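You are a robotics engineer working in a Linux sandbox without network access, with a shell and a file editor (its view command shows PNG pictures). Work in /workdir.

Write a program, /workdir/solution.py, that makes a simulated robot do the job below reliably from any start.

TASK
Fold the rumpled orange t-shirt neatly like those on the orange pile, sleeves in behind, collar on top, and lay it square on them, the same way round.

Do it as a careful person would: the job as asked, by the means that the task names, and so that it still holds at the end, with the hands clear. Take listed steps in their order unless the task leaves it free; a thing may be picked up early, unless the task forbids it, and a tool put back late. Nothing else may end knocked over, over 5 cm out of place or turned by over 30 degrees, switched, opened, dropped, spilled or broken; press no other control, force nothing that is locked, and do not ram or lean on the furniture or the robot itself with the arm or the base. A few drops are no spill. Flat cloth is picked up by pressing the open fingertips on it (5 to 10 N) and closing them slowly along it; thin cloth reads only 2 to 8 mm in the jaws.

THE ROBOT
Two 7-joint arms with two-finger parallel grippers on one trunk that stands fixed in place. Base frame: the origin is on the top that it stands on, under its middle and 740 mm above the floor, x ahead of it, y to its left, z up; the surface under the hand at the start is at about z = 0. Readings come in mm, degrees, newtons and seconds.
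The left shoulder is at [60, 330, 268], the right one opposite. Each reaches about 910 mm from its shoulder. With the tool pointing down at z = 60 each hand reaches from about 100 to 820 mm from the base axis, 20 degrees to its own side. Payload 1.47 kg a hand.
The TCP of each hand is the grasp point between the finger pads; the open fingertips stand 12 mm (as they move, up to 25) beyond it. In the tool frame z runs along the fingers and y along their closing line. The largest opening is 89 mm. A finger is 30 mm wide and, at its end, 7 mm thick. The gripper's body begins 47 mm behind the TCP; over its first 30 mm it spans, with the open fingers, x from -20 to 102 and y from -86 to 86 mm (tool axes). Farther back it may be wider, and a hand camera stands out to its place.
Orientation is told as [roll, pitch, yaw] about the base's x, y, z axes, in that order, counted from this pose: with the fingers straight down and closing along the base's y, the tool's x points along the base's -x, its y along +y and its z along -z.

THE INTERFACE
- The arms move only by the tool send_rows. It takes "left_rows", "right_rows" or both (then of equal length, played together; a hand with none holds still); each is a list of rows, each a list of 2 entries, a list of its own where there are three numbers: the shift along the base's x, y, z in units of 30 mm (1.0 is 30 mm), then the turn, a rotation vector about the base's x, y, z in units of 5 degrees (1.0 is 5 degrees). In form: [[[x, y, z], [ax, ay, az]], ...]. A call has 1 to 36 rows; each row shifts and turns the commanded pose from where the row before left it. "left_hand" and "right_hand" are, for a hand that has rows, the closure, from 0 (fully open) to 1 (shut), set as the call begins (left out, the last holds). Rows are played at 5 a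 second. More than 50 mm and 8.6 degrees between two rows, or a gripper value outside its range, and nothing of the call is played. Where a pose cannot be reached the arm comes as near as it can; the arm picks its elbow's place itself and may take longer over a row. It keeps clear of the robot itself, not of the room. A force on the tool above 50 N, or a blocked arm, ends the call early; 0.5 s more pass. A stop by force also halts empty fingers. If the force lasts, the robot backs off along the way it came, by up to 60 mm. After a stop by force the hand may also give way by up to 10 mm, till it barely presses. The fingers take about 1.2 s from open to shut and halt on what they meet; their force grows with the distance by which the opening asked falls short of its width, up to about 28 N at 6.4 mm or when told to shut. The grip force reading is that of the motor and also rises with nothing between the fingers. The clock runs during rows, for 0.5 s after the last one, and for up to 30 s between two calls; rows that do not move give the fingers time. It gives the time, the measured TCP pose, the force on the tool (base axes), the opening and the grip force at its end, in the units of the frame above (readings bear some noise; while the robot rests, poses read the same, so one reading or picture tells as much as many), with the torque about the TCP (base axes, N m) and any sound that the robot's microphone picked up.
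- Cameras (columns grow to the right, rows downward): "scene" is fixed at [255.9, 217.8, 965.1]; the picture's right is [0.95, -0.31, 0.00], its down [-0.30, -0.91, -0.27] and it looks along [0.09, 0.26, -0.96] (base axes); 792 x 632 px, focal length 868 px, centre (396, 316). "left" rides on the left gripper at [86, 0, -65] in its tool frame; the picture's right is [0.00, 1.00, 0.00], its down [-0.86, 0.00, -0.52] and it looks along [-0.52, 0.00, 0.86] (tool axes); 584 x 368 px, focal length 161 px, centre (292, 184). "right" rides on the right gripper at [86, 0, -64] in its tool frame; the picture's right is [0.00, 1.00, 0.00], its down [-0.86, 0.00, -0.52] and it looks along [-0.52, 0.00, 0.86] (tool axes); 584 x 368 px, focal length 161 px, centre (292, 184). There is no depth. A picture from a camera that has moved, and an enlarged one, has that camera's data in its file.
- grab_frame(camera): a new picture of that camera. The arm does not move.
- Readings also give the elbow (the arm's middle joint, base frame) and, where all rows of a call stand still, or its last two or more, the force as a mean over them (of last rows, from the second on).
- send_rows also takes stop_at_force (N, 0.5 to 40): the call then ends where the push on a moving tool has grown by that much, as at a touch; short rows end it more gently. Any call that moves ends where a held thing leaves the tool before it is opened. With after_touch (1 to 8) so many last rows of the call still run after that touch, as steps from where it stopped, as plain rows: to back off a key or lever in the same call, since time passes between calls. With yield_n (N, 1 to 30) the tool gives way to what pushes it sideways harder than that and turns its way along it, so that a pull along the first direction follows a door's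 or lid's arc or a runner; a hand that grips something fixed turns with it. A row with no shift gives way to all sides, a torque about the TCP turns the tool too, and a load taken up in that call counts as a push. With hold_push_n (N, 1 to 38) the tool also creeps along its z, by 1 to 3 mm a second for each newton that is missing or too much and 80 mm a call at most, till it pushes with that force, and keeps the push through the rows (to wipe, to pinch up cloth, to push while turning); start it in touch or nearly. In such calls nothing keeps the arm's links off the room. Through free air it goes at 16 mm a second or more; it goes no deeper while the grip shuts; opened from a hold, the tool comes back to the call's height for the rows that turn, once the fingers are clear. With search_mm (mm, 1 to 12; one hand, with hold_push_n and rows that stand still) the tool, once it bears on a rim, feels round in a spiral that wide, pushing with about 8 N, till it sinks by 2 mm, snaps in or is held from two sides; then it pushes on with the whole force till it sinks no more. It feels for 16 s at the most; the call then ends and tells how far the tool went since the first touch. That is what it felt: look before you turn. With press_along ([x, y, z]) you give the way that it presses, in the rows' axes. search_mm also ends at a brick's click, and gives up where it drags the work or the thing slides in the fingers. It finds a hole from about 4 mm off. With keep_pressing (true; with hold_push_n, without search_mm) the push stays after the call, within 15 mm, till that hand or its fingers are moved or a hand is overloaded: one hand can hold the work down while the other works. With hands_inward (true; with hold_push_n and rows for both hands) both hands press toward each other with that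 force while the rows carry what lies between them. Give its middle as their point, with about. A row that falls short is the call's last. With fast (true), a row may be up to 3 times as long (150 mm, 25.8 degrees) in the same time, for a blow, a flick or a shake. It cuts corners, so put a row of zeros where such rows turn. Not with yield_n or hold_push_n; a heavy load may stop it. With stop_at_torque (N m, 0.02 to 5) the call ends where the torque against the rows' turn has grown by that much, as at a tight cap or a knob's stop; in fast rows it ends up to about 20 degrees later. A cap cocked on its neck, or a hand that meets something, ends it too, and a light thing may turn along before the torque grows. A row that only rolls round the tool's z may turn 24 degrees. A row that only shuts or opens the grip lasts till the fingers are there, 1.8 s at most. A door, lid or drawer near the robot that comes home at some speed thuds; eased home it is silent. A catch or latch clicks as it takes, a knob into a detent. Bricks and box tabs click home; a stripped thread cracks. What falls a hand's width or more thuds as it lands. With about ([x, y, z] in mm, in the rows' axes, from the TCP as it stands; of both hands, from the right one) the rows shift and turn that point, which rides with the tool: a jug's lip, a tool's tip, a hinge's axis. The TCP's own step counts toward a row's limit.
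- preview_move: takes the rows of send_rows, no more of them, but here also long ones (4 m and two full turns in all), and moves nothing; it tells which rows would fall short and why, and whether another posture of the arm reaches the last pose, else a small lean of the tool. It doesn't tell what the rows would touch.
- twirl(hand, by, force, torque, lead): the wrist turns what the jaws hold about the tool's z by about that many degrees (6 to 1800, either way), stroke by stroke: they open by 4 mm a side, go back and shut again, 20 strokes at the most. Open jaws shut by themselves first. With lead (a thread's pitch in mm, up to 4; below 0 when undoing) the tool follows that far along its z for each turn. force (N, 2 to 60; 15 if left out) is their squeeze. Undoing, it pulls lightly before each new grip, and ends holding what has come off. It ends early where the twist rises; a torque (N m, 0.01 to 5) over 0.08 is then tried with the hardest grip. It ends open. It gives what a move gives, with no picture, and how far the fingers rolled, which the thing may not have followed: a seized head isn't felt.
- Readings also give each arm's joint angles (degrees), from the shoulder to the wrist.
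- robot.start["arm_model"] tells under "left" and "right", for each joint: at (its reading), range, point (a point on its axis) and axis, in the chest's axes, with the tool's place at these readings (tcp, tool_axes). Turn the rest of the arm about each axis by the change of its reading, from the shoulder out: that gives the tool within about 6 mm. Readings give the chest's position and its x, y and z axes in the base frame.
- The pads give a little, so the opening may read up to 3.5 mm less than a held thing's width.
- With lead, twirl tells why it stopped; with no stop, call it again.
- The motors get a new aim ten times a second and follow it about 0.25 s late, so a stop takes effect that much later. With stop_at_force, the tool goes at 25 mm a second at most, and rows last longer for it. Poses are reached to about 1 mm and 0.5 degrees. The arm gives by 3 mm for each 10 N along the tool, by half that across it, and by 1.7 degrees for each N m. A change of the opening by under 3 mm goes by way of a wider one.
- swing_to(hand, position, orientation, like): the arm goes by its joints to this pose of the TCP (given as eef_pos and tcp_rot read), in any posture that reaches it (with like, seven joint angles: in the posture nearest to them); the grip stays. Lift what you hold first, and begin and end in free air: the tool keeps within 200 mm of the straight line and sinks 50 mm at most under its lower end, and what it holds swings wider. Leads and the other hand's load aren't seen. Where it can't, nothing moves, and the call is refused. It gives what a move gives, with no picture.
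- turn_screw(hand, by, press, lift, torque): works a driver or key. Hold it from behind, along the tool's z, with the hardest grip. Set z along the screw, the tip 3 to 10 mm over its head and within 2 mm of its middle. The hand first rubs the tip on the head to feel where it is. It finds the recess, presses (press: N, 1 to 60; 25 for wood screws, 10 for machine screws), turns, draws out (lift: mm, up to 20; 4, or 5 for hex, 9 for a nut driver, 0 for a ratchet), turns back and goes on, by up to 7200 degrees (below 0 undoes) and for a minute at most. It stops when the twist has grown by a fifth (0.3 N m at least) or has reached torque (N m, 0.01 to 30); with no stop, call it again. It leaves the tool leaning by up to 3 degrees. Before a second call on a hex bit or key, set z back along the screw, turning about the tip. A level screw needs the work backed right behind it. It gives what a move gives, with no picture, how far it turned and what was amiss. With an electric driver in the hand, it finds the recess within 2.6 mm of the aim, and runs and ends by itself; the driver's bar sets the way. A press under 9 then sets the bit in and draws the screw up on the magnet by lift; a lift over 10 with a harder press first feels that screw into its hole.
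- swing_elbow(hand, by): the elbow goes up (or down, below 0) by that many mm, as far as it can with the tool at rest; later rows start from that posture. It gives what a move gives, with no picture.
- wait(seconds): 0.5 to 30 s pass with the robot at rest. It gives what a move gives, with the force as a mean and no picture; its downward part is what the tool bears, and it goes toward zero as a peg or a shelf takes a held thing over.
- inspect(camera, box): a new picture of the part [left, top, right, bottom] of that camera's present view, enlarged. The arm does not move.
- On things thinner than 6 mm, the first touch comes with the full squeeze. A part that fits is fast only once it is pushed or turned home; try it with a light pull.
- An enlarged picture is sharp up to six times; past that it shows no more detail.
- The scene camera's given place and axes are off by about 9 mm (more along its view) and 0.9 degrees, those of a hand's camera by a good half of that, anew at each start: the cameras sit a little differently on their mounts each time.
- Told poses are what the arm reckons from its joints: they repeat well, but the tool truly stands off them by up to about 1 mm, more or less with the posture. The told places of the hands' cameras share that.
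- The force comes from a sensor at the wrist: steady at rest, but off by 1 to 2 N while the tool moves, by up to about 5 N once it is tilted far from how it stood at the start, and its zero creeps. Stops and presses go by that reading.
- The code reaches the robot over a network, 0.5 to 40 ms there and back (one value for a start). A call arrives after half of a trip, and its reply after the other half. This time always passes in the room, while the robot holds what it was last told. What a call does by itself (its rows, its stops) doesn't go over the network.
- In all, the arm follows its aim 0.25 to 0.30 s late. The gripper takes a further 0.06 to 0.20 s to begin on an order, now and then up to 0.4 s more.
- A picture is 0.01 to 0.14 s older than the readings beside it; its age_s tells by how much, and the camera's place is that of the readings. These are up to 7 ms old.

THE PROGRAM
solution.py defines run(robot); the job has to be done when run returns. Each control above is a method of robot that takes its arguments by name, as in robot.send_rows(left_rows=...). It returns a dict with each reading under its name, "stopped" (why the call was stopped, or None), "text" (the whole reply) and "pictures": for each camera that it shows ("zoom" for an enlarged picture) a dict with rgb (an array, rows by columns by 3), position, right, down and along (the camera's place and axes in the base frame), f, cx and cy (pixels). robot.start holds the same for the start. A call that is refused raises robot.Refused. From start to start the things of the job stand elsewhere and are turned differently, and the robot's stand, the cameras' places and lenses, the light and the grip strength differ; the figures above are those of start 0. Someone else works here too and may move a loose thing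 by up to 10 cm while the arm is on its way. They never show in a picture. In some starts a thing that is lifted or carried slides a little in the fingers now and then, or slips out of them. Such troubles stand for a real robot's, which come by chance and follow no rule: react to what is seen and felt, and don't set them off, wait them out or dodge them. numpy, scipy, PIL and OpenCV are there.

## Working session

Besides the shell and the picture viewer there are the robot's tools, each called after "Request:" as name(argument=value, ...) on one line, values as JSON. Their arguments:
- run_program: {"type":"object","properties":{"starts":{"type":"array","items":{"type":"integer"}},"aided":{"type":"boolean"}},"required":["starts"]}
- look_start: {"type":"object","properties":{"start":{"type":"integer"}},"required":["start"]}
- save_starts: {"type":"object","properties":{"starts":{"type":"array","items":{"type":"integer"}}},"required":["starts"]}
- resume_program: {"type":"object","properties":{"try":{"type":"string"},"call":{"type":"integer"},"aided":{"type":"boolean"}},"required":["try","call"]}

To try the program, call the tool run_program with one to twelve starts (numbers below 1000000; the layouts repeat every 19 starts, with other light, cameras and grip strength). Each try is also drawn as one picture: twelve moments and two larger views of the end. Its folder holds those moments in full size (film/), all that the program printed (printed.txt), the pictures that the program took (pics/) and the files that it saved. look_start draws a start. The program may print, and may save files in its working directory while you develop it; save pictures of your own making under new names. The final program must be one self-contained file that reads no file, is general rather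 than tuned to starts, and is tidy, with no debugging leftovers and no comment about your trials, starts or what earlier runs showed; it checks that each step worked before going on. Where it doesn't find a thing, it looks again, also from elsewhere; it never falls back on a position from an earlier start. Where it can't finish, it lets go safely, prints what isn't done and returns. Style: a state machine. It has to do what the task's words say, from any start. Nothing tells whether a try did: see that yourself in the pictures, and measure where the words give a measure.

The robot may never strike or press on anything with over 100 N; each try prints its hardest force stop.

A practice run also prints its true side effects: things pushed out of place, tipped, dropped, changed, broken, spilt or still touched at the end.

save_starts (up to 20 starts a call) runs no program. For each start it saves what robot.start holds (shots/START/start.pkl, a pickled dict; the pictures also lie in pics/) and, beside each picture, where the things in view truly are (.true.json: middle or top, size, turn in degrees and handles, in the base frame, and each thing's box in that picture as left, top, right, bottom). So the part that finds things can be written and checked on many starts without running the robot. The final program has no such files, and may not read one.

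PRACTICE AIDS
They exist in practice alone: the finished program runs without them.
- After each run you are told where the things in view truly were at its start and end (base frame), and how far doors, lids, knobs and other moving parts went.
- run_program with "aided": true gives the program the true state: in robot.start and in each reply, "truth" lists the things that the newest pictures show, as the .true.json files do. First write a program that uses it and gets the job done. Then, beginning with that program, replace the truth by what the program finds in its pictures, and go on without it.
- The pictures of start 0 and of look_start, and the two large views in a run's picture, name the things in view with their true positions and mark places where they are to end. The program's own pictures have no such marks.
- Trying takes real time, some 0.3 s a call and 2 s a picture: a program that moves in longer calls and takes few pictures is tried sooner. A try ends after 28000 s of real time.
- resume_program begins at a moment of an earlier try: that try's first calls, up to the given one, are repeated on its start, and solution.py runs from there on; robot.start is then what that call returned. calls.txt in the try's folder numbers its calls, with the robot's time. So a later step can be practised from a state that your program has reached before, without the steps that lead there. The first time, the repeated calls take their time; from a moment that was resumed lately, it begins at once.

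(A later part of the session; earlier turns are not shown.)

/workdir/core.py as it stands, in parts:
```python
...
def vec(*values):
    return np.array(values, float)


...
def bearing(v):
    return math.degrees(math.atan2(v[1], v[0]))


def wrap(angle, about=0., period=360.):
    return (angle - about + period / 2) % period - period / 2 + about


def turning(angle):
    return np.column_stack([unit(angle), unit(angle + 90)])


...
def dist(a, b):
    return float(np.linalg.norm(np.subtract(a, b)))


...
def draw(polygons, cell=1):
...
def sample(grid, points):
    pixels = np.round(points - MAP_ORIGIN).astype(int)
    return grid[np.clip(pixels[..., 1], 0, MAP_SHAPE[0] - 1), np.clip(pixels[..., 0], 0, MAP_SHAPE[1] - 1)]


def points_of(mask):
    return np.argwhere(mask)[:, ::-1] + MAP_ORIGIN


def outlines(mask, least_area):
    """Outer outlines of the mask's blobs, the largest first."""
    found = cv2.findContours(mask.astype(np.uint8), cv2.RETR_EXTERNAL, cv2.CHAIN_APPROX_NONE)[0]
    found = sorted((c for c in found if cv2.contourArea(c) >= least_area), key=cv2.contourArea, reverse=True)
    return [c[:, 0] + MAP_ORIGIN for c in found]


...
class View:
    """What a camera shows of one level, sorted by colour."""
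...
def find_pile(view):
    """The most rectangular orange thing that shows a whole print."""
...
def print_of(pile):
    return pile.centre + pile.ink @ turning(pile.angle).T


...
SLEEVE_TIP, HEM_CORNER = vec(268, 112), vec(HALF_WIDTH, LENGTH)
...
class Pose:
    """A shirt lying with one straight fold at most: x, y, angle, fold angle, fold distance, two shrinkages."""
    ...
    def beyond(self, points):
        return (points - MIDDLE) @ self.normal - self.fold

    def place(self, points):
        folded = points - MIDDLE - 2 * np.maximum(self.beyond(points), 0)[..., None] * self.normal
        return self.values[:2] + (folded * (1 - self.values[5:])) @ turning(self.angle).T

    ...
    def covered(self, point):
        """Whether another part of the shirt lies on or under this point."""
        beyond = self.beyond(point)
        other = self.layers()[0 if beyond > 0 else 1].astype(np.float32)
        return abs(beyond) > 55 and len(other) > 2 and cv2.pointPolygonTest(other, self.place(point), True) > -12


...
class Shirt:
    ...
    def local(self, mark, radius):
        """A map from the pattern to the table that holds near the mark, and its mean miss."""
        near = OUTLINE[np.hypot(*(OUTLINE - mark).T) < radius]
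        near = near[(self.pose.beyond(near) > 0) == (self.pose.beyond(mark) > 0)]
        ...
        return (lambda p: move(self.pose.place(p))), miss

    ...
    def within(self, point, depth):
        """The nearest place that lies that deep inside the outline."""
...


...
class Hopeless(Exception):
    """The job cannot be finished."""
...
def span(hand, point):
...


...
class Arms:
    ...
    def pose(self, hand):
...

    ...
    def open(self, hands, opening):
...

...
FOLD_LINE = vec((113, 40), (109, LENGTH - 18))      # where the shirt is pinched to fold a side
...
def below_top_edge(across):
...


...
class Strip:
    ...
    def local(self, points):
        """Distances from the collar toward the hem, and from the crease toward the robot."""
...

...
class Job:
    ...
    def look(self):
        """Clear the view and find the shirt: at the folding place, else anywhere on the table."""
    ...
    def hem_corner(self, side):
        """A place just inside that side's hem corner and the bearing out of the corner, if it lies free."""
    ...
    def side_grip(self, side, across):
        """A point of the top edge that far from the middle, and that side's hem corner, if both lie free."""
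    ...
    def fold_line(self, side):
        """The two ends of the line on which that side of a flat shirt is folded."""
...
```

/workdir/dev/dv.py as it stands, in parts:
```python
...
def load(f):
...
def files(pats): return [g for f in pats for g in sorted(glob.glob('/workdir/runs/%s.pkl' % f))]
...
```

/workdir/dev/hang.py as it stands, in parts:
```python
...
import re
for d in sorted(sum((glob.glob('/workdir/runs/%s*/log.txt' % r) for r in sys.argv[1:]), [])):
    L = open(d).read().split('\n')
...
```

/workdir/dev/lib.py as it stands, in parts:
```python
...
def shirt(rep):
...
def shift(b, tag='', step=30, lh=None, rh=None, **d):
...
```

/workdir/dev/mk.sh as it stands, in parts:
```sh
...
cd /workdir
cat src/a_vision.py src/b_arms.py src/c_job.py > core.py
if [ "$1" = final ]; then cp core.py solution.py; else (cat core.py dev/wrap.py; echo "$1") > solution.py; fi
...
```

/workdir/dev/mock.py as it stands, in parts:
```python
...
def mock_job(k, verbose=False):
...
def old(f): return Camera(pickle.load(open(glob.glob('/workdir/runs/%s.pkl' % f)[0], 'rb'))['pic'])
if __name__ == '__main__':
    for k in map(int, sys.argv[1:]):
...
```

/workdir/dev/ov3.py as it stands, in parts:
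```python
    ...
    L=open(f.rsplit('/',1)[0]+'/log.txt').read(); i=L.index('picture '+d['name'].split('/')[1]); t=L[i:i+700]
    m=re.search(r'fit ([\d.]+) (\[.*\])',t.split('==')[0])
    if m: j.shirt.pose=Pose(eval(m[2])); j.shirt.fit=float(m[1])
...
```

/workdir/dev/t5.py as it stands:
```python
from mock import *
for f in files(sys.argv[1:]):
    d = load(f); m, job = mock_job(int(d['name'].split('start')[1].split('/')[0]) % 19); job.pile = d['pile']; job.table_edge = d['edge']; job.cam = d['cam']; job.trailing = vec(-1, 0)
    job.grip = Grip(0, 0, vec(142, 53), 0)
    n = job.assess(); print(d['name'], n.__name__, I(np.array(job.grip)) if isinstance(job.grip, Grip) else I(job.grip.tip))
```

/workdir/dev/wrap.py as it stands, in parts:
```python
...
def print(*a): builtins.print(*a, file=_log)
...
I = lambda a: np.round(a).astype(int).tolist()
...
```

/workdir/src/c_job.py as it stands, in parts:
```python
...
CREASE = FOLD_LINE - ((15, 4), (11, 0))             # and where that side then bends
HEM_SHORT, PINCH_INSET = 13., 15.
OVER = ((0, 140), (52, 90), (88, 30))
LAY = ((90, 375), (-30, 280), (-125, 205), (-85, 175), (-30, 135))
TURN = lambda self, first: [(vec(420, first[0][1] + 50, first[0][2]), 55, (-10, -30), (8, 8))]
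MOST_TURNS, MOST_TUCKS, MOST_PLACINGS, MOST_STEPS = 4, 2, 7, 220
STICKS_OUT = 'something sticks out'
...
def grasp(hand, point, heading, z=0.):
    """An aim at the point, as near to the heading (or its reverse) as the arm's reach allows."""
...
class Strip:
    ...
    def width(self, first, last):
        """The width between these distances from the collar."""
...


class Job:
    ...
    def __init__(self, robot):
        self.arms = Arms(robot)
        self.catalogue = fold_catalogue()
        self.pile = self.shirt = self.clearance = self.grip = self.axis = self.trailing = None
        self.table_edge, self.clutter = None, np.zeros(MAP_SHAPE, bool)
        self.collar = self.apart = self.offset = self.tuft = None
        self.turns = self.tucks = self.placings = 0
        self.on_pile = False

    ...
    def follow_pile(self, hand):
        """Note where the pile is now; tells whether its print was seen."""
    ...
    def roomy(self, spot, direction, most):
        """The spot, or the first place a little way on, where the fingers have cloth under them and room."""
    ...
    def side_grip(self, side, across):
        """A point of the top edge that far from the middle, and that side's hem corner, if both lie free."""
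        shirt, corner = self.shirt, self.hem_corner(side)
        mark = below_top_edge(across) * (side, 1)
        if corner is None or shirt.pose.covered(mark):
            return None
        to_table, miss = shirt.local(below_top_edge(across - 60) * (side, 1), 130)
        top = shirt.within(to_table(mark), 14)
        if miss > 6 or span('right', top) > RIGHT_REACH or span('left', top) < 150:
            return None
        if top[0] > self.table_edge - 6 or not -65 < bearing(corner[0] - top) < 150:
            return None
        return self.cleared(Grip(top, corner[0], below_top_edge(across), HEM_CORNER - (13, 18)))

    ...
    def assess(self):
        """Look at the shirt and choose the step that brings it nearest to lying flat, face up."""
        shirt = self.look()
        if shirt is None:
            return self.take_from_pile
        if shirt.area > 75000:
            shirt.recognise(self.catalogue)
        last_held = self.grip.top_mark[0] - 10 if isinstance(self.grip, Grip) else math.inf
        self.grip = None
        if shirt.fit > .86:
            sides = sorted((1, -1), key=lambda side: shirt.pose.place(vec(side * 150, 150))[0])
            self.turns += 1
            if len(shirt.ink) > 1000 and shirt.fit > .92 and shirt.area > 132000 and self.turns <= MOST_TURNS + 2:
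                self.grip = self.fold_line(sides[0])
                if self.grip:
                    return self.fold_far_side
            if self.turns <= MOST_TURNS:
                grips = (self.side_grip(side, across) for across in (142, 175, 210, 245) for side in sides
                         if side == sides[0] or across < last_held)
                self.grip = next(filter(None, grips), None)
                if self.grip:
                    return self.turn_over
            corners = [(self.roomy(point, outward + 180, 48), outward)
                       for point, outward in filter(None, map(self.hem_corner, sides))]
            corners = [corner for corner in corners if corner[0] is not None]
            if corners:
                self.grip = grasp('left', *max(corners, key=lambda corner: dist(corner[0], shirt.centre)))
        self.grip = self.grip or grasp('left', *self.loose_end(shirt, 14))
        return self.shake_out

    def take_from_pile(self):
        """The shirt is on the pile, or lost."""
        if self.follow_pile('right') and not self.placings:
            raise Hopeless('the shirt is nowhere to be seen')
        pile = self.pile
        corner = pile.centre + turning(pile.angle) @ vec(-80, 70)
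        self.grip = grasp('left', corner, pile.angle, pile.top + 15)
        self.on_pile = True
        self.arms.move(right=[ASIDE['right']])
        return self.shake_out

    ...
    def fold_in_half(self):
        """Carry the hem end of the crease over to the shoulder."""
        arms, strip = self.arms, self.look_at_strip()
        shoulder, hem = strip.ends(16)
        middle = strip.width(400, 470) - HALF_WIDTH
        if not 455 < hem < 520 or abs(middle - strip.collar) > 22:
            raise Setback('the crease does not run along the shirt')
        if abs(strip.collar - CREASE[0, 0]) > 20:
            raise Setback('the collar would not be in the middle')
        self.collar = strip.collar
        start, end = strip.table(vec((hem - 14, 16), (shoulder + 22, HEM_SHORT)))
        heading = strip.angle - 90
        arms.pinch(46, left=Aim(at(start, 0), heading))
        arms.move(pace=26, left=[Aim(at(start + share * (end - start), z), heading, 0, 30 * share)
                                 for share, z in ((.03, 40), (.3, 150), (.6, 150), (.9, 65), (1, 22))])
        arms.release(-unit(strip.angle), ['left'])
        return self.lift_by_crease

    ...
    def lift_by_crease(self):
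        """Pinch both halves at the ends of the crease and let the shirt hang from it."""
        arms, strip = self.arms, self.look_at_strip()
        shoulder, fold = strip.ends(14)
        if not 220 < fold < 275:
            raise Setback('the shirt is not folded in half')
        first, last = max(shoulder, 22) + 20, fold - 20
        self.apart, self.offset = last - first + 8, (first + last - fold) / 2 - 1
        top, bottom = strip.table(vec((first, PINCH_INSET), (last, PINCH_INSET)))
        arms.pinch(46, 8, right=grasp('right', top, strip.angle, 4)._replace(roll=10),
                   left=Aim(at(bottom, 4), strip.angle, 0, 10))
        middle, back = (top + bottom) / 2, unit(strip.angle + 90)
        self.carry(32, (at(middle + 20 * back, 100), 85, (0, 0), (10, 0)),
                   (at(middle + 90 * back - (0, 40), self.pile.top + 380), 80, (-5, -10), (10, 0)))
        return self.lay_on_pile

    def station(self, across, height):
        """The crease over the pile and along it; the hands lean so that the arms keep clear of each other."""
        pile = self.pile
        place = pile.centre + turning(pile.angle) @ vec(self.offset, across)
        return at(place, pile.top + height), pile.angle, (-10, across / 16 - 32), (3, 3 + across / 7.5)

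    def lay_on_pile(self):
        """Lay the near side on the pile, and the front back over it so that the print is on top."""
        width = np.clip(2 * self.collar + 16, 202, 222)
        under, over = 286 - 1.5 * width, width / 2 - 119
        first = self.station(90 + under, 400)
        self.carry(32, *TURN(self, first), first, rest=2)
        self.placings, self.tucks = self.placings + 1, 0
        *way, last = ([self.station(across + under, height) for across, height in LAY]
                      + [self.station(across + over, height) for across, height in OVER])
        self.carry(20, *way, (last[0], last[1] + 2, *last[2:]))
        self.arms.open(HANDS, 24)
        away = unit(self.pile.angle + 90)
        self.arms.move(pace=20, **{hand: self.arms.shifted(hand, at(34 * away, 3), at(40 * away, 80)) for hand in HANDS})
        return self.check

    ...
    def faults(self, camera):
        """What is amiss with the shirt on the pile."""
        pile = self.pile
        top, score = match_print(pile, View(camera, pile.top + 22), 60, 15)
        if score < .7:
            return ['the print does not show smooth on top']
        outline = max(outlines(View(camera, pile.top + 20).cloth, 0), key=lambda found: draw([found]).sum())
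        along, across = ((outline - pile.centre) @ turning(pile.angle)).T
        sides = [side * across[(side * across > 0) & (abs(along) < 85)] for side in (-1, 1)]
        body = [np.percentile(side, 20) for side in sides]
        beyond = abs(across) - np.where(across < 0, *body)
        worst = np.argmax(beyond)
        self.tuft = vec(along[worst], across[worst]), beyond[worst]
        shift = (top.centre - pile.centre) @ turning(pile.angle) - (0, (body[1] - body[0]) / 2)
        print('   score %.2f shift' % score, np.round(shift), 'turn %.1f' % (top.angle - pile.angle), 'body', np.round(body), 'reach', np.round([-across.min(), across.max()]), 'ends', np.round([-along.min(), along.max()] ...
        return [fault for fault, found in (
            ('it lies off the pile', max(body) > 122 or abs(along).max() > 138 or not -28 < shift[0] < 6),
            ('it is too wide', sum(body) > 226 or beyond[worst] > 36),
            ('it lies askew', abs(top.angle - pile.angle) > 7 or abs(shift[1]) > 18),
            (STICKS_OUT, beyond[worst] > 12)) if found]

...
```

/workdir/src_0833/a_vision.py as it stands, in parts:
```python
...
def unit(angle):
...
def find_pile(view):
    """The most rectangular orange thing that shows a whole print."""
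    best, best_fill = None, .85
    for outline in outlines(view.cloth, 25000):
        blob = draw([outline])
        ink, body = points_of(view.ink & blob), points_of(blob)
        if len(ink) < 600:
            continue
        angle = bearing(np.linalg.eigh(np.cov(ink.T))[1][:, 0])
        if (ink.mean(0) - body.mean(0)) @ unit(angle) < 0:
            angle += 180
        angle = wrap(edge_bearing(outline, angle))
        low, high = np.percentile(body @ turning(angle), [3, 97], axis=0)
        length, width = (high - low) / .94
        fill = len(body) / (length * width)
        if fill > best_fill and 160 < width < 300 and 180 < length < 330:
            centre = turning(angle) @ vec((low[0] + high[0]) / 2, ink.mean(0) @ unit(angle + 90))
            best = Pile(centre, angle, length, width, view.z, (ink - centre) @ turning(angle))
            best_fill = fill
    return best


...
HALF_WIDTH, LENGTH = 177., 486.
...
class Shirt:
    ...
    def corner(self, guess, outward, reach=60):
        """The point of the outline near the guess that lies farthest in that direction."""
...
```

View /workdir/pics/b.jpg

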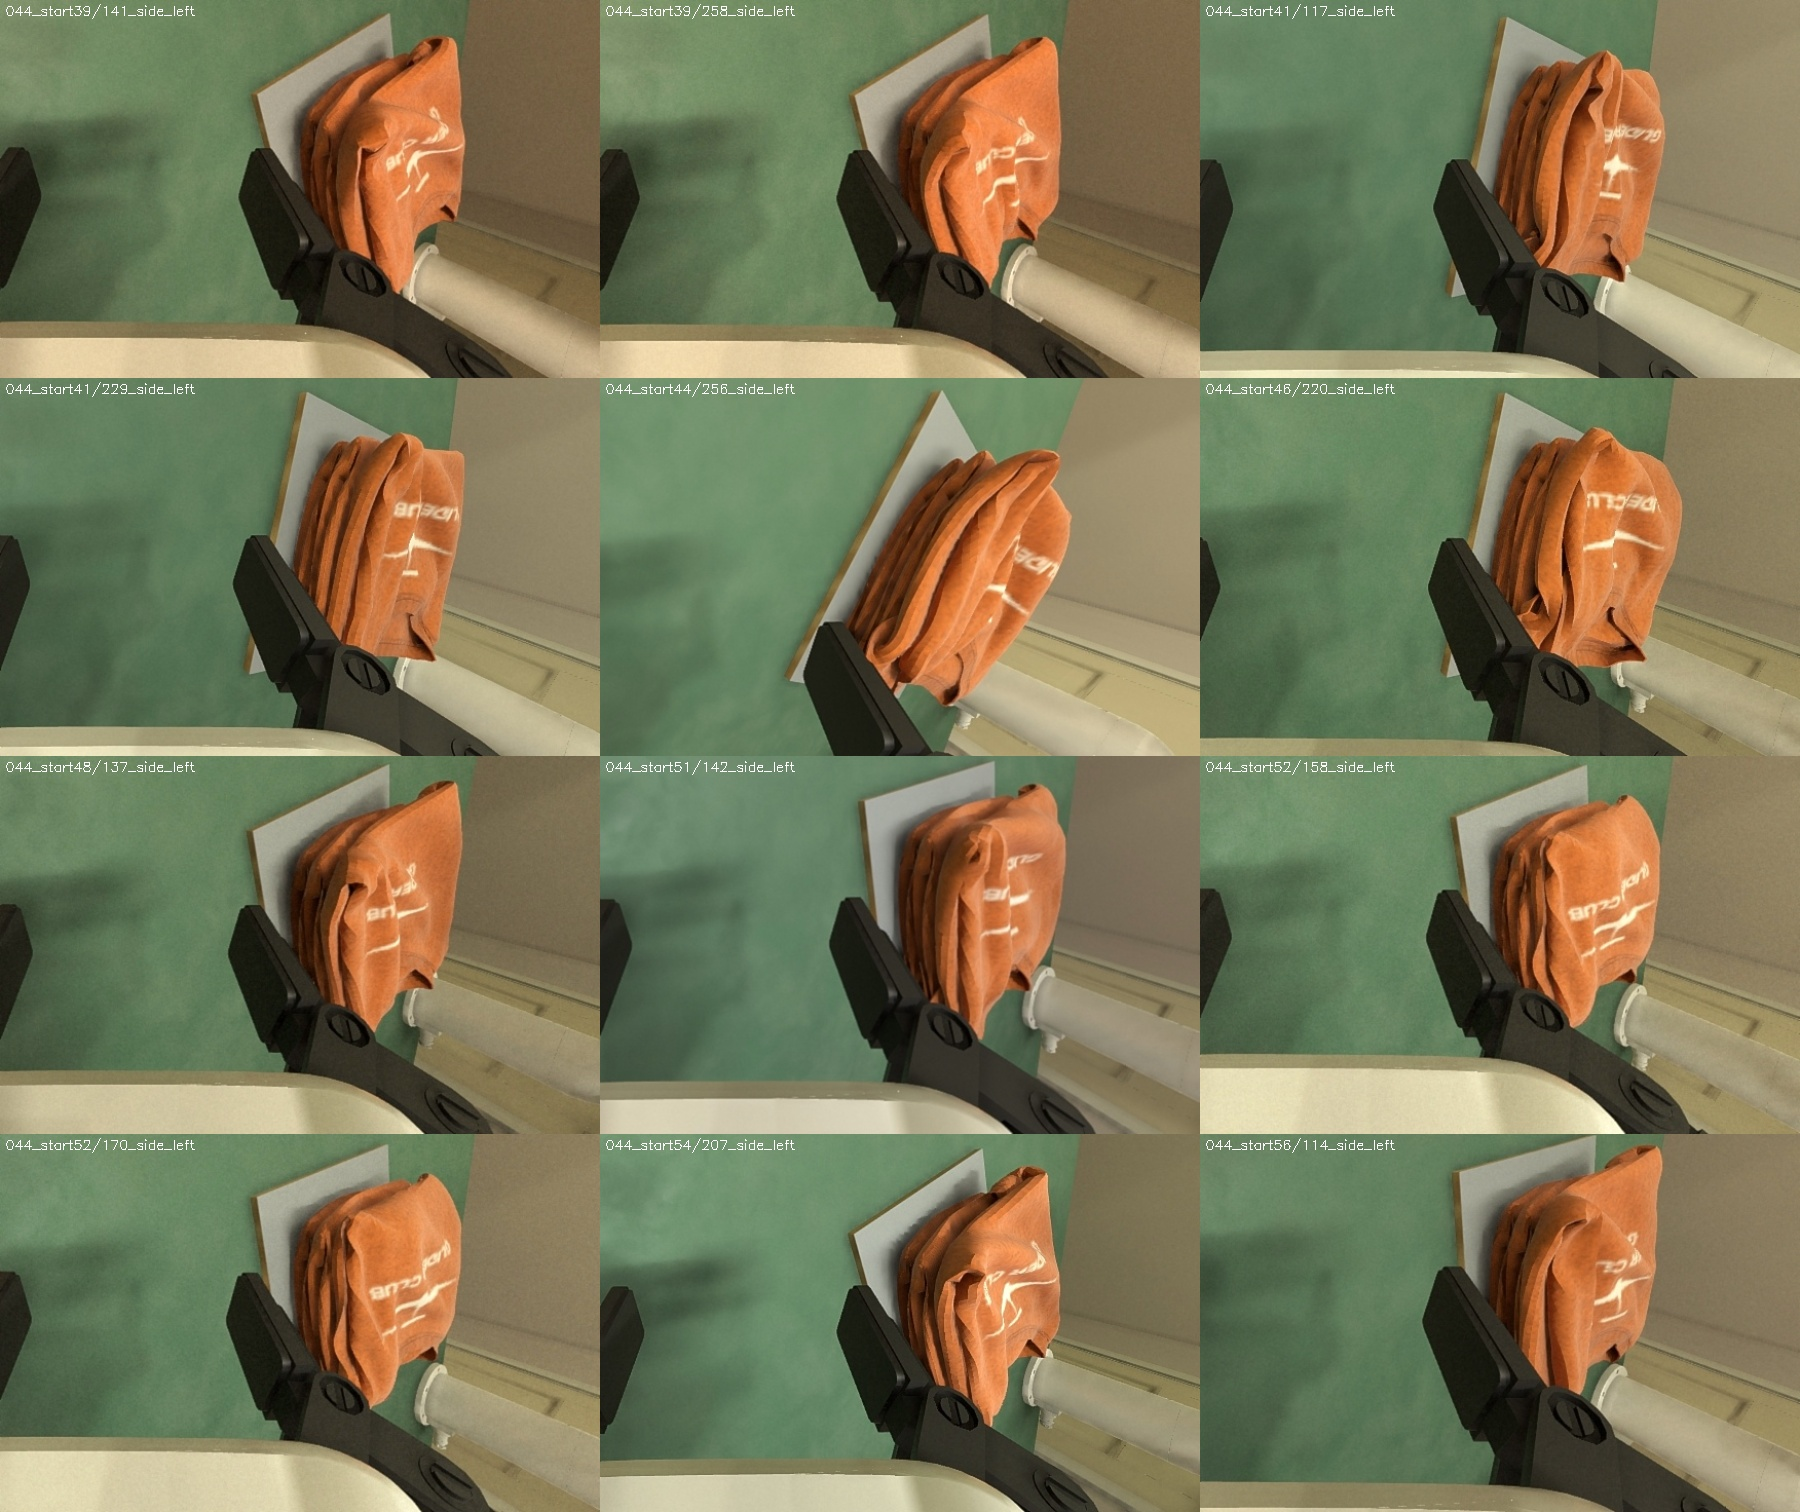

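```bash
cd /workdir/dev; for d in ../runs/044_start*; do echo -n "$d: "; awk '/^== /{st=$2; n=0} /hold_push_n/{n++; if(n==2 && st=="lift_by_crease"){s=$0; while(match(s,/w[0-9.]+/)){printf "%s ", substr(s,RSTART+1,RLENGTH-1); s=substr(s,RSTART+RLENGTH)}; printf "| "}}' $d/log.txt; echo; done
cat > t6.py <<'E'
from mock import *
import re
def job_at(f):
    d = load(f); m, job = mock_job(int(d['name'].split('start')[1].split('/')[0]) % 19); job.pile = d['pile']; job.table_edge = d['edge']; job.cam = d['cam']; job.trailing = vec(-1, 0)
    sh = job.look()
    L=open(f.rsplit('/',1)[0]+'/log.txt').read(); i=L.index('picture '+d['name'].split('/')[1]); t=L[i:i+700]
    mm=re.search(r'fit ([\d.]+) (\[.*\])',t.split('==')[0])
    if mm: sh.pose=Pose(eval(mm[2])); sh.fit=float(mm[1])
    return d, job, sh
if __name__ == '__main__':
  for f in files(sys.argv[1:]):
    d, job, sh = job_at(f)
    sides = sorted((1, -1), key=lambda side: sh.pose.place(vec(side * 150, 150))[0])
    print(d['name'], 'area', sh.area, 'ink', len(sh.ink), 'angle %.0f' % wrap(sh.pose.angle), I(sh.pose.values[3:5]))
    side = sides[0]; mirror = vec(side, 1)
    nc, cm = sh.local(vec(side * 30, 10), 125); nh, hm = sh.local(HEM_CORNER * mirror, 130)
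    print('   F1: collar miss %.1f hem miss %.1f' % (cm, hm), 'len', I(dist(nc(FOLD_LINE[0] * mirror), nh(FOLD_LINE[1] * mirror))), job.fold_line(side) is not None)
    for side in sides:
        c = job.hem_corner(side); print('   side', side, 'corner', c and (I(c[0]), I(sample(job.clearance, c[0]))), 'covered', sh.pose.covered(HEM_CORNER * (side, 1)))
        for across in (142, 175, 210, 245):
            mark = below_top_edge(across) * (side, 1)
            tt, miss = sh.local(below_top_edge(across - 60) * (side, 1), 130); top = sh.within(tt(mark), 14)
            print('      ', across, 'cov', int(sh.pose.covered(mark)), 'beyond %.0f miss %.1f' % (sh.pose.beyond(mark), miss), I(top), 'spans', I([span('right', top), span('left', top)]), 'clear', I(sample(job.clearance, top)), job.side_grip(side, across) is not None)
E
python3 t6.py 044_start47/094_assess_left 044_start54/072_assess_left 044_start50/084_assess_left 044_start50/073_assess_left 044_start52/098_assess_left 044_start40/122_assess_left
```

```text
../runs/044_start39: 7.7 6.8 | 7.7 5.5 | 
../runs/044_start40: 6.8 5.2 | 
../runs/044_start41: 7.2 5.7 | 6.8 5.7 | 
../runs/044_start44: 7.1 5.6 | 
../runs/044_start46: 4.0 5.0 | 
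../runs/044_start47: 
../runs/044_start48: 7.6 6.4 | 
../runs/044_start50: 
../runs/044_start51: 6.3 5.2 | 
../runs/044_start52: 4.0 3.5 | 
../runs/044_start54: 7.6 4.8 | 
../runs/044_start56: 6.4 4.8 | 
044_start47/094_assess_left area 161895 ink 2955 angle 7 [352, 144]
   F1: collar miss 5.3 hem miss 1.3 len 423 False
   side -1 corner ([265, 656], 30) covered False
       142 cov 0 beyond -262 miss 4.6 [362, 240] spans [645, 315] clear 47 True
       175 cov 0 beyond -298 miss 4.2 [291, 258] spans [632, 242] clear 32 True
       210 cov 0 beyond -335 miss 2.5 [274, 265] spans [632, 224] clear 36 True
       245 cov 0 beyond -373 miss 2.9 [221, 294] spans [644, 165] clear 84 True
   side 1 corner ([586, 687], 166) covered False
       142 cov 0 beyond 19 miss 3.5 [530, 269] spans [761, 474] clear 145 True
       175 cov 0 beyond 49 miss 1.8 [501, 292] spans [762, 443] clear 153 True
       210 cov 1 beyond 81 miss 9.3 [549, 345] spans [834, 489] clear 220 False
       245 cov 1 beyond 113 miss 9.6 [524, 376] spans [845, 466] clear 237 False
044_start54/072_assess_left area 124274 ink 1079 angle 2 [263, 141]
   F1: collar miss 9.4 hem miss 1.0 len 326 False
   side -1 corner ([322, 649], 35) covered False
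       142 cov 0 beyond 47 miss 9.5 [331, 310] spans [695, 272] clear 81 False
       175 cov 0 beyond 32 miss 8.9 [295, 315] spans [686, 235] clear 100 False
       210 cov 0 beyond 15 miss 8.4 [280, 317] spans [683, 220] clear 108 False
       245 cov 0 beyond -3 miss 7.3 [245, 319] spans [675, 185] clear 123 False
   side 1 corner ([590, 666], 183) covered False
       142 cov 0 beyond 13 miss 4.6 [618, 282] spans [828, 560] clear 199 False
       175 cov 0 beyond -10 miss 4.4 [615, 278] spans [823, 557] clear 195 False
       210 cov 0 beyond -36 miss 3.3 [618, 282] spans [828, 560] clear 199 False
       245 cov 0 beyond -62 miss 3.0 [616, 295] spans [837, 557] clear 203 False
044_start50/084_assess_left area 162001 ink 0 angle -3 [227, 250]
   F1: collar miss 2.4 hem miss 1.5 len 433 True
   side -1 corner ([297, 748], 14) covered False
       142 cov 0 beyond -27 miss 1.8 [310, 322] spans [698, 250] clear 78 False
       175 cov 0 beyond -18 miss 2.0 [279, 345] spans [710, 220] clear 96 False
       210 cov 0 beyond -11 miss 1.8 [251, 370] spans [726, 195] clear 116 False
       245 cov 0 beyond -3 miss 2.0 [208, 397] spans [742, 162] clear 105 False
   side 1 corner None covered False
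       142 cov 0 beyond -219 miss 1.9 [584, 307] spans [825, 525] clear 119 False
       175 cov 0 beyond -255 miss 2.0 [587, 326] spans [841, 527] clear 136 False
       210 cov 0 beyond -295 miss 2.3 [587, 344] spans [856, 527] clear 150 False
       245 cov 0 beyond -335 miss 2.6 [586, 362] spans [869, 527] clear 166 False
044_start50/073_assess_left area 151926 ink 2159 angle -6 [281, 170]
   F1: collar miss 3.2 hem miss 1.2 len 455 False
   side -1 corner ([324, 678], 19) covered False
       142 cov 0 beyond -28 miss 3.2 [291, 273] spans [646, 238] clear 26 True
       175 cov 0 beyond -53 miss 0.7 [249, 298] spans [656, 192] clear 44 True
       210 cov 0 beyond -81 miss 1.0 [216, 319] spans [667, 156] clear 59 True
       245 cov 0 beyond -109 miss 1.2 [189, 336] spans [678, 129] clear 72 False
   side 1 corner None covered False
       142 cov 0 beyond 25 miss 5.0 [537, 281] spans [775, 480] clear 75 False
       175 cov 0 beyond 13 miss 4.7 [602, 282] spans [818, 544] clear 112 False
       210 cov 0 beyond -2 miss 3.8 [603, 282] spans [818, 545] clear 113 False
       245 cov 0 beyond -17 miss 2.7 [603, 289] spans [823, 545] clear 117 False
044_start52/098_assess_left area 151008 ink 2391 angle 0 [0, 144]
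   F1: collar miss 1.5 hem miss 4.3 len 418 False
   side -1 corner ([311, 655], 25) covered False
       142 cov 0 beyond -286 miss 0.9 [328, 255] spans [643, 278] clear 77 True
       175 cov 0 beyond -319 miss 0.9 [295, 271] spans [645, 242] clear 102 True
       210 cov 0 beyond -354 miss 0.9 [259, 293] spans [654, 202] clear 132 True
       245 cov 0 beyond -389 miss 1.8 [213, 328] spans [676, 153] clear 92 True
   side 1 corner ([506, 668], 158) covered False
       142 cov 0 beyond -2 miss 1.0 [585, 274] spans [800, 528] clear 127 True
       175 cov 0 beyond 31 miss 0.9 [569, 289] spans [801, 511] clear 124 True
       210 cov 1 beyond 66 miss 6.7 [484, 245] spans [714, 432] clear 33 False
       245 cov 1 beyond 101 miss 8.4 [548, 335] spans [825, 488] clear 143 False
044_start40/122_assess_left area 142985 ink 0 angle 5 [0, 119]
   F1: collar miss 3.0 hem miss 1.9 len 432 True
   side -1 corner ([272, 670], 20) covered False
       142 cov 0 beyond -261 miss 1.3 [344, 262] spans [657, 292] clear 57 True
       175 cov 0 beyond -294 miss 1.3 [308, 281] spans [659, 253] clear 87 True
       210 cov 0 beyond -329 miss 1.7 [273, 302] spans [667, 215] clear 119 True
       245 cov 0 beyond -364 miss 3.2 [236, 344] spans [697, 177] clear 122 True
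   side 1 corner None covered True
       142 cov 0 beyond 23 miss 1.3 [551, 279] spans [782, 494] clear 145 False
       175 cov 1 beyond 56 miss 1.5 [518, 292] spans [772, 460] clear 123 False
       210 cov 1 beyond 91 miss 8.0 [445, 263] spans [707, 391] clear 48 False
       245 cov 1 beyond 126 miss 10.1 [501, 365] spans [823, 442] clear 163 False
```

```bash
cd /workdir/dev; python3 ov3.py 6 0.4 '044_start44/0[5-9]*_assess_left' '044_start44/1*_assess_left' '044_start46/0[6-9]*_assess_left' '044_start46/1[0-7]*_assess_left' '044_start40/122_assess_left'  '044_start52/098_assess_left' '044_start48/*_assess_left' 2>&1 | tail
```

```text
(no output)
```

View /workdir/pics/b.jpg

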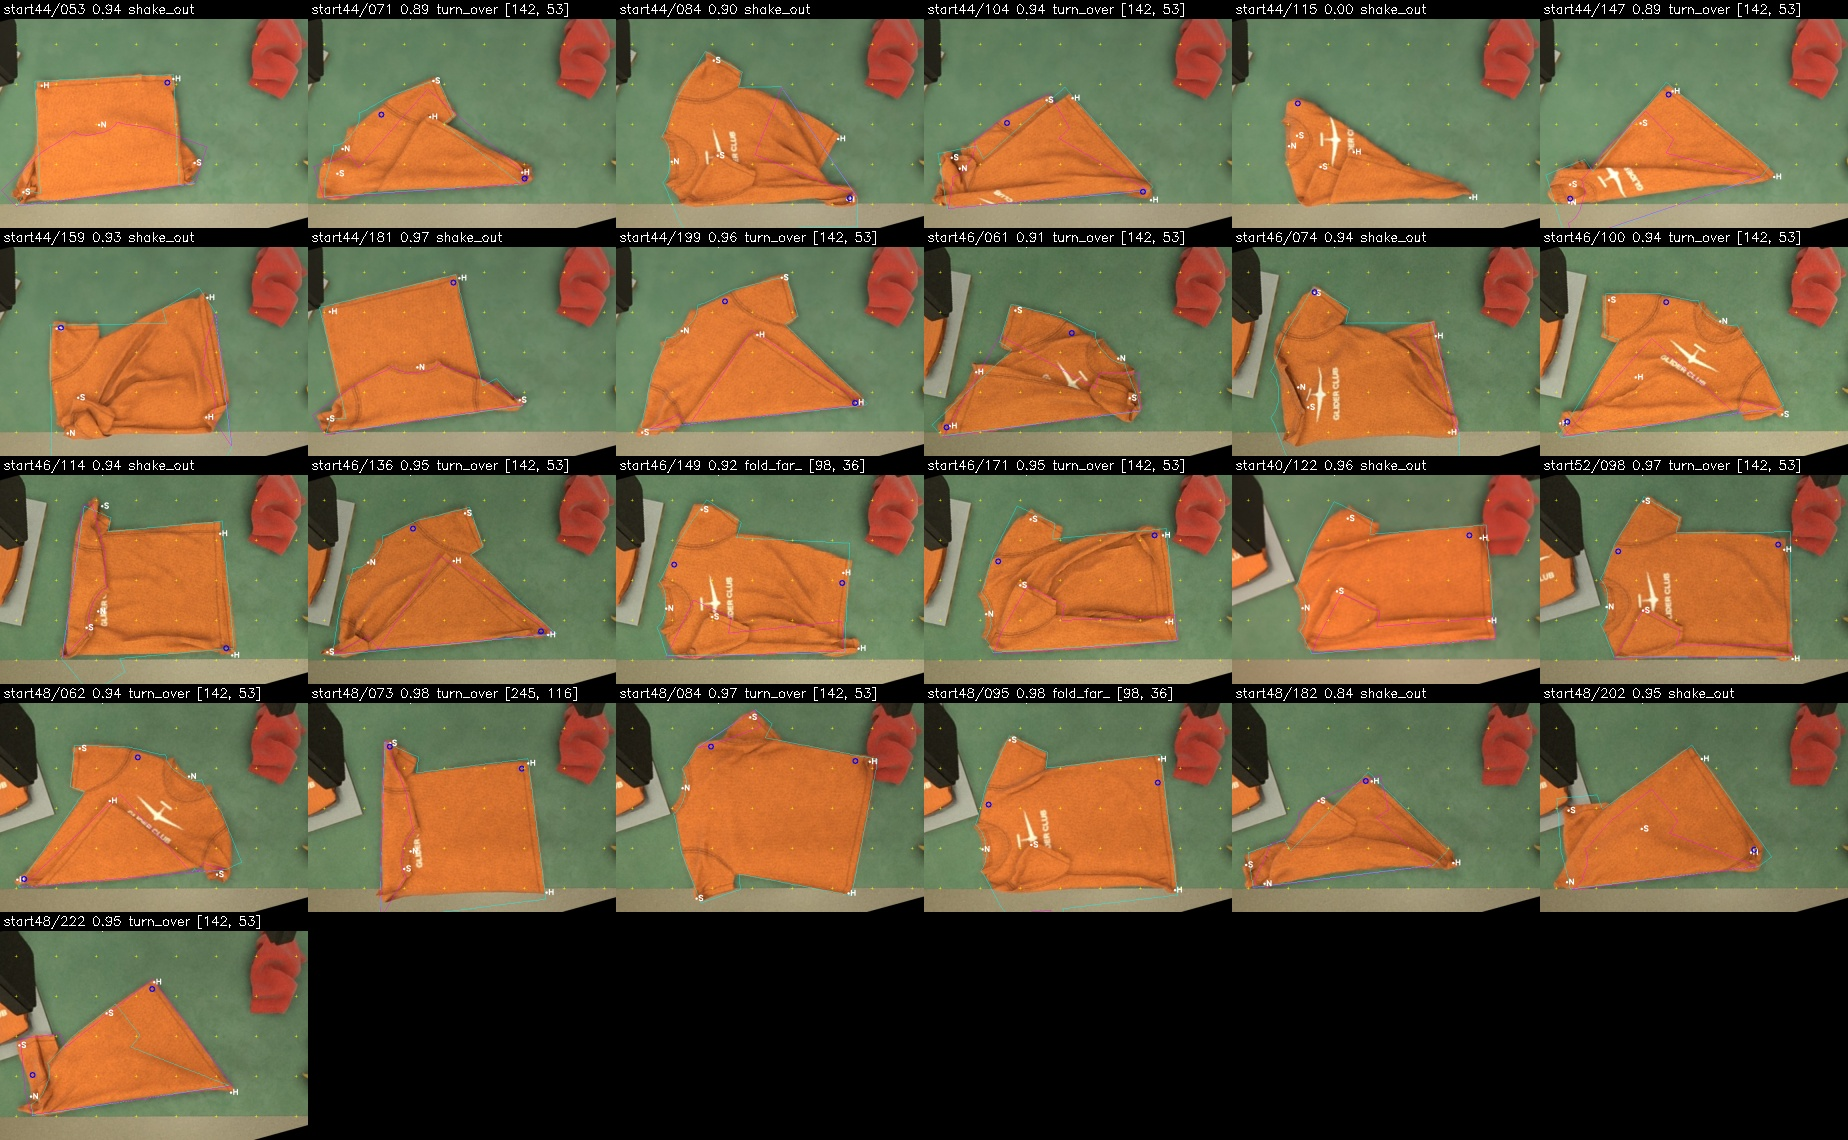

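```bash
cd /workdir/dev; cat > t7.py <<'E'
from fin import *
for dd in sorted(glob.glob('/workdir/runs/044_start*') + glob.glob('/workdir/runs/031_start*')):
    f = sorted(glob.glob(dd + '/*survey_right.pkl'))[-1]; d = load(f); T = [t for t in d['truth'] if t['name'].startswith('folded') and t['centre'][2] > 30][0]
    z = float(open(dd + '/log.txt').read().split('pile [')[1].split(']')[1].split()[-1])
    v = View(d['cam'], z); p = find_pile(v)
    o = [o for o in outlines(v.cloth, 25000) if dist(o.mean(0), p.centre) < 60][0]
    body = points_of(draw([o])); low, high = np.percentile(body @ turning(p.angle), [3, 97], axis=0)
    mid = turning(p.angle) @ ((low + high) / 2)
    R = turning(T['yaw'] - 90); ink = print_of(p)
    ia = wrap(bearing(np.linalg.eigh(np.cov(ink.T))[1][:, 0]), p.angle, 180)
    lo, hi = np.percentile(p.ink[:, 1], [.5, 99.5])
    print(dd[-12:], 'z %.0f' % z, 'ink', np.round((p.centre - T['centre'][:2]) @ R, 1), 'body', np.round((mid - T['centre'][:2]) @ R, 1), 'ang %.1f ink ang %.1f' % (p.angle - T['yaw'] + 90, ia - T['yaw'] + 90), I([p.length, p.width]), 'ink ext mid %.1f' % ((lo + hi) / 2), 'ink s %.1f' % p.ink[:, 0].mean())
E
python3 t7.py
```

```text
/031_start19 z 46 ink [-1.1 -3.1] body [-1.   2.7] ang -1.0 ink ang 0.5 [218, 194] ink ext mid 0.0 ink s 33.2
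/031_start22 z 47 ink [ 1.3 -6.6] body [ 1.4 -0.5] ang -0.3 ink ang 2.3 [222, 198] ink ext mid 0.5 ink s 33.9
/031_start23 z 51 ink [-1.  -4.4] body [-0.9  1.4] ang -1.0 ink ang 0.5 [221, 196] ink ext mid 0.0 ink s 34.7
/031_start24 z 48 ink [ 1.2 -3.5] body [1.4 2.6] ang -1.5 ink ang 0.3 [225, 200] ink ext mid 0.1 ink s 34.9
/031_start25 z 46 ink [-1.4 -6.1] body [-1.3 -1. ] ang -1.1 ink ang 1.5 [223, 199] ink ext mid 0.2 ink s 34.4
/031_start26 z 48 ink [ 1.9 -5.1] body [2.1 1. ] ang -1.2 ink ang 0.5 [219, 195] ink ext mid 0.3 ink s 34.0
/031_start28 z 50 ink [-1.  -5.7] body [-1.  -0.4] ang -0.8 ink ang 1.2 [222, 198] ink ext mid -0.1 ink s 34.3
/031_start30 z 46 ink [-0.5 -6.7] body [-0.5 -0. ] ang 0.2 ink ang 3.4 [219, 195] ink ext mid 0.3 ink s 33.4
/031_start31 z 43 ink [ 1.  -4.1] body [1.1 1.5] ang -1.5 ink ang -0.2 [222, 197] ink ext mid 0.0 ink s 34.1
/031_start34 z 51 ink [ 0.5 -4.4] body [0.6 1. ] ang -1.6 ink ang 0.3 [220, 196] ink ext mid 0.0 ink s 33.7
/031_start36 z 43 ink [-0.2 -2.9] body [0.  2.5] ang -2.0 ink ang 0.5 [222, 197] ink ext mid 0.0 ink s 34.3
/044_start39 z 55 ink [ 0.1 -5.7] body [ 0.3 -0. ] ang -2.2 ink ang 0.8 [223, 199] ink ext mid 0.2 ink s 34.2
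/044_start40 z 57 ink [-1.4 -3.8] body [-1.2  0.9] ang -2.0 ink ang -0.7 [222, 198] ink ext mid -0.2 ink s 33.9
/044_start41 z 45 ink [ 1.2 -4.5] body [1.3 1.7] ang -1.2 ink ang 0.9 [220, 196] ink ext mid 0.4 ink s 33.7
/044_start44 z 51 ink [-0.3 -4.9] body [-0.2  0.9] ang -1.1 ink ang 0.3 [220, 197] ink ext mid 0.3 ink s 34.1
/044_start46 z 47 ink [ 1. -4.] body [1.1 1.1] ang -1.2 ink ang 0.6 [219, 195] ink ext mid -0.3 ink s 32.3
/044_start47 z 56 ink [-1.1 -6.4] body [-0.9 -1.1] ang -1.4 ink ang -0.1 [221, 197] ink ext mid -0.1 ink s 34.3
/044_start48 z 46 ink [-0.8 -4.8] body [-0.6  1.1] ang -1.6 ink ang 1.0 [223, 198] ink ext mid 0.6 ink s 34.4
/044_start50 z 53 ink [ 0.3 -4.8] body [0.4 0.5] ang -1.5 ink ang 0.6 [222, 197] ink ext mid -0.1 ink s 33.9
/044_start51 z 51 ink [-1.1 -3.5] body [-1.1  2.4] ang -0.8 ink ang 0.3 [222, 198] ink ext mid 0.0 ink s 35.1
/044_start52 z 46 ink [ 0.7 -4.4] body [0.8 1.3] ang -1.2 ink ang 0.3 [221, 197] ink ext mid 0.2 ink s 34.0
/044_start54 z 51 ink [ 2.7 -4.1] body [2.9 1.4] ang -1.6 ink ang 0.4 [222, 198] ink ext mid 0.1 ink s 33.9
/044_start56 z 49 ink [-1.6 -3.8] body [-1.5  2.1] ang -0.8 ink ang 0.6 [219, 195] ink ext mid 0.1 ink s 33.0
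```

```bash
cd /workdir; python3 - <<'E'
p='src/a_vision.py'; s=open(p).read()
s=s.replace("centre = turning(angle) @ vec((low[0] + high[0]) / 2, ink.mean(0) @ unit(angle + 90))","centre = turning(angle) @ (low + high) / 2")
open(p,'w').write(s)
p='src/c_job.py'; s=open(p).read()
def rep(a,b):
    global s
    assert s.count(a)==1,(a,s.count(a)); s=s.replace(a,b)
rep("HEM_SHORT, PINCH_INSET = 13., 15.","HEM_SHORT, PINCH_INSET = 17., 17.")
rep("if miss > 6 or span('right', top)","if miss > (6 if across < 240 else 10) or span('right', top)")
old=s[s.index("        last_held = self.grip"):s.index("        self.grip = self.grip or grasp('left', *self.loose_end")]
new='''        last_held = self.grip.top_mark[0] - 10 if isinstance(self.grip, Grip) else math.inf
        self.grip = None
        if shirt.fit > .86:
            near, far = sorted((1, -1), key=lambda side: shirt.pose.place(vec(side * 150, 150))[0])
            self.turns += 1
            line = self.fold_line(near) if shirt.fit > .92 and shirt.area > 132000 else None
            if line and len(shirt.ink) > 1000 and self.turns <= MOST_TURNS + 2:
                self.grip = line
                return self.fold_far_side
            if shirt.area > 96000 and self.turns <= (MOST_TURNS if shirt.area > 140000 else MOST_TURNS / 2):
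                grips = (self.side_grip(side, across) for across in (142, 175, 210, 245) for side in (near, far)
                         if side == near or across < last_held)
                self.grip = next(filter(None, grips), line)
                if self.grip:
                    return self.turn_over
            corners = [(self.roomy(point, outward + 180, 48), outward)
                       for point, outward in filter(None, map(self.hem_corner, (near, far)))]
            corners = [corner for corner in corners if corner[0] is not None]
            if corners:
                self.grip = grasp('left', *max(corners, key=lambda corner: corner[0] @ (-1, .3)))
'''
s=s.replace(old,new)
rep("= 4, 2, 7, 220","= 8, 2, 7, 220")
rep("""        middle = strip.width(400, 470) - HALF_WIDTH
        if not 455 < hem < 520 or abs(middle - strip.collar) > 22:
""","""        middles = [strip.width(first, first + 70) - HALF_WIDTH for first in (260, 330, 400)]
        if not 455 < hem < 520 or max(abs(middle - strip.collar) for middle in middles) > 24:
""")
rep("if abs(strip.collar - CREASE[0, 0]) > 20:","if not 84 < strip.collar < 120:")
rep("""        first, last = max(shoulder, 22) + 20, fold - 20
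""","""        self.drop = strip.width(120, 190)
        first, last = max(shoulder, 22) + 20, fold - 20
""")
rep("self.collar = self.apart =","self.collar = self.drop = self.apart =")
rep("""        width = np.clip(2 * self.collar + 16, 202, 222)
        under, over = 286 - 1.5 * width, width / 2 - 119
""","""        under, over = 233 - .3 * self.drop - 1.5 * self.collar, self.collar / 2 - 66
""")
rep("def station(self, across, height):","def station(self, across, height, along=0.):")
rep("vec(self.offset, across)","vec(self.offset + along, across)")
rep("[self.station(across + under, height) for across, height in LAY]","[self.station(across + under, height, -2) for across, height in LAY]")
rep("[self.station(across + over, height) for across, height in OVER]","[self.station(across + over, height, 3) for across, height in OVER]")
rep("max(body) > 122 or","max(body) > 119 or")
rep("sum(body) > 226 or","sum(body) > 224 or")
rep("abs(shift[1]) > 18","abs(shift[1]) > 17")
open(p,'w').write(s)
E
dev/mk.sh ""; cd dev; sed -i 's/vec(\*T\[.centre.\]\[:2\]) - (0, 4)/vec(*T["centre"][:2])/' mock.py; timeout 280 python3 mj2.py 2>&1 | cut -c1-170 | sed -n '3,21p' | awk '{print $1,$2,$3,$4, $0}' | grep -o "^[0-9]* \|'gap': [0-9-]*\|'lreach': [0-9-]*" | tr '\n' ' '; echo; python3 t5.py 044_start50/084_assess_left 044_start54/072_assess_left 044_start46/114_assess_left 044_start47/128_assess_left 044_start44/104_assess_left 044_start44/181_assess_left 044_start47/105_assess_left
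```

```text
built
0  'lreach': 73 'gap': 42 'gap': 64 1  'lreach': 129 'gap': 60 'gap': 91 2  'lreach': 134 'gap': 61 'gap': 87 3  'lreach': 43 'gap': 44 'gap': 71 4  'lreach': 134 'gap': 61 'gap': 88 5  'lreach': 114 'gap': 58 'gap': 72 6  'lreach': 40 'gap': 31 'gap': 65 7  'lreach': 128 'gap': 59 'gap': 9 8  'lreach': 58 'gap': 44 'gap': 66 9  'lreach': 39 'gap': 33 'gap': 45 10  'lreach': 132 'gap': 61 'gap': 88 11  'lreach': 40 'gap': 40 'gap': 58 12  'lreach': 77 'gap': 47 'gap': 55 13  'lreach': 132 'gap': 59 'gap': 81 14  'lreach': 131 'gap': 61 'gap': 80 15  'lreach': 42 'gap': 36 'gap': 55 16  'lreach': 133 'gap': 61 'gap': 86 17  'lreach': 94 'gap': 54 'gap': 64 18  'lreach': 119 'gap': 59 'gap': 86 
044_start50/084_assess_left turn_over [[340, 307], [353, 740], [98, 36], [98, 468]]
044_start54/072_assess_left turn_over [[245, 319], [322, 649], [245, 116], [164, 468]]
044_start46/114_assess_left turn_over [[227, 294], [271, 592], [245, 116], [164, 468]]
044_start47/128_assess_left shake_out [263, 474, 0]
044_start44/104_assess_left shake_out [347, 420, 0]
044_start44/181_assess_left shake_out [226, 422, 0]
044_start47/105_assess_left turn_over [[388, 260], [286, 663], [142, 53], [164, 464]]
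```

```bash
cd /workdir; python3 - <<'E'
p='src/c_job.py'; s=open(p).read()
old=s[s.index("        if self.follow_pile('right') and not self.placings:"):s.index("        self.on_pile = True")]
new='''        print_shows = self.follow_pile('right')
        if print_shows and not self.placings:
            raise Hopeless('the shirt is nowhere to be seen')
        pile = self.pile
        shoulder = pile.centre + turning(pile.angle) @ vec(-80, 70)
        self.grip = grasp('left', shoulder if print_shows else pile.centre, pile.angle, pile.top + 15)
'''
s=s.replace(old,new)
s=s.replace("under, over = 233 - .3","under, over = UNDER - .3").replace("HEM_SHORT, PINCH_INSET = 17., 17.","HEM_SHORT, PINCH_INSET, UNDER = 17., 17., 233.")
open(p,'w').write(s)
E
dev/mk.sh "STOP_AT = lambda name, job: job.arms.readings['clock'] > 620 and name not in ('fold_far_side','fold_in_half','lift_by_crease','lay_on_pile','check','assess','tuck_in')
SIDE_VIEW = 1
if START in (59, 62, 66, 72): UNDER = 223."
```

```text
built
```

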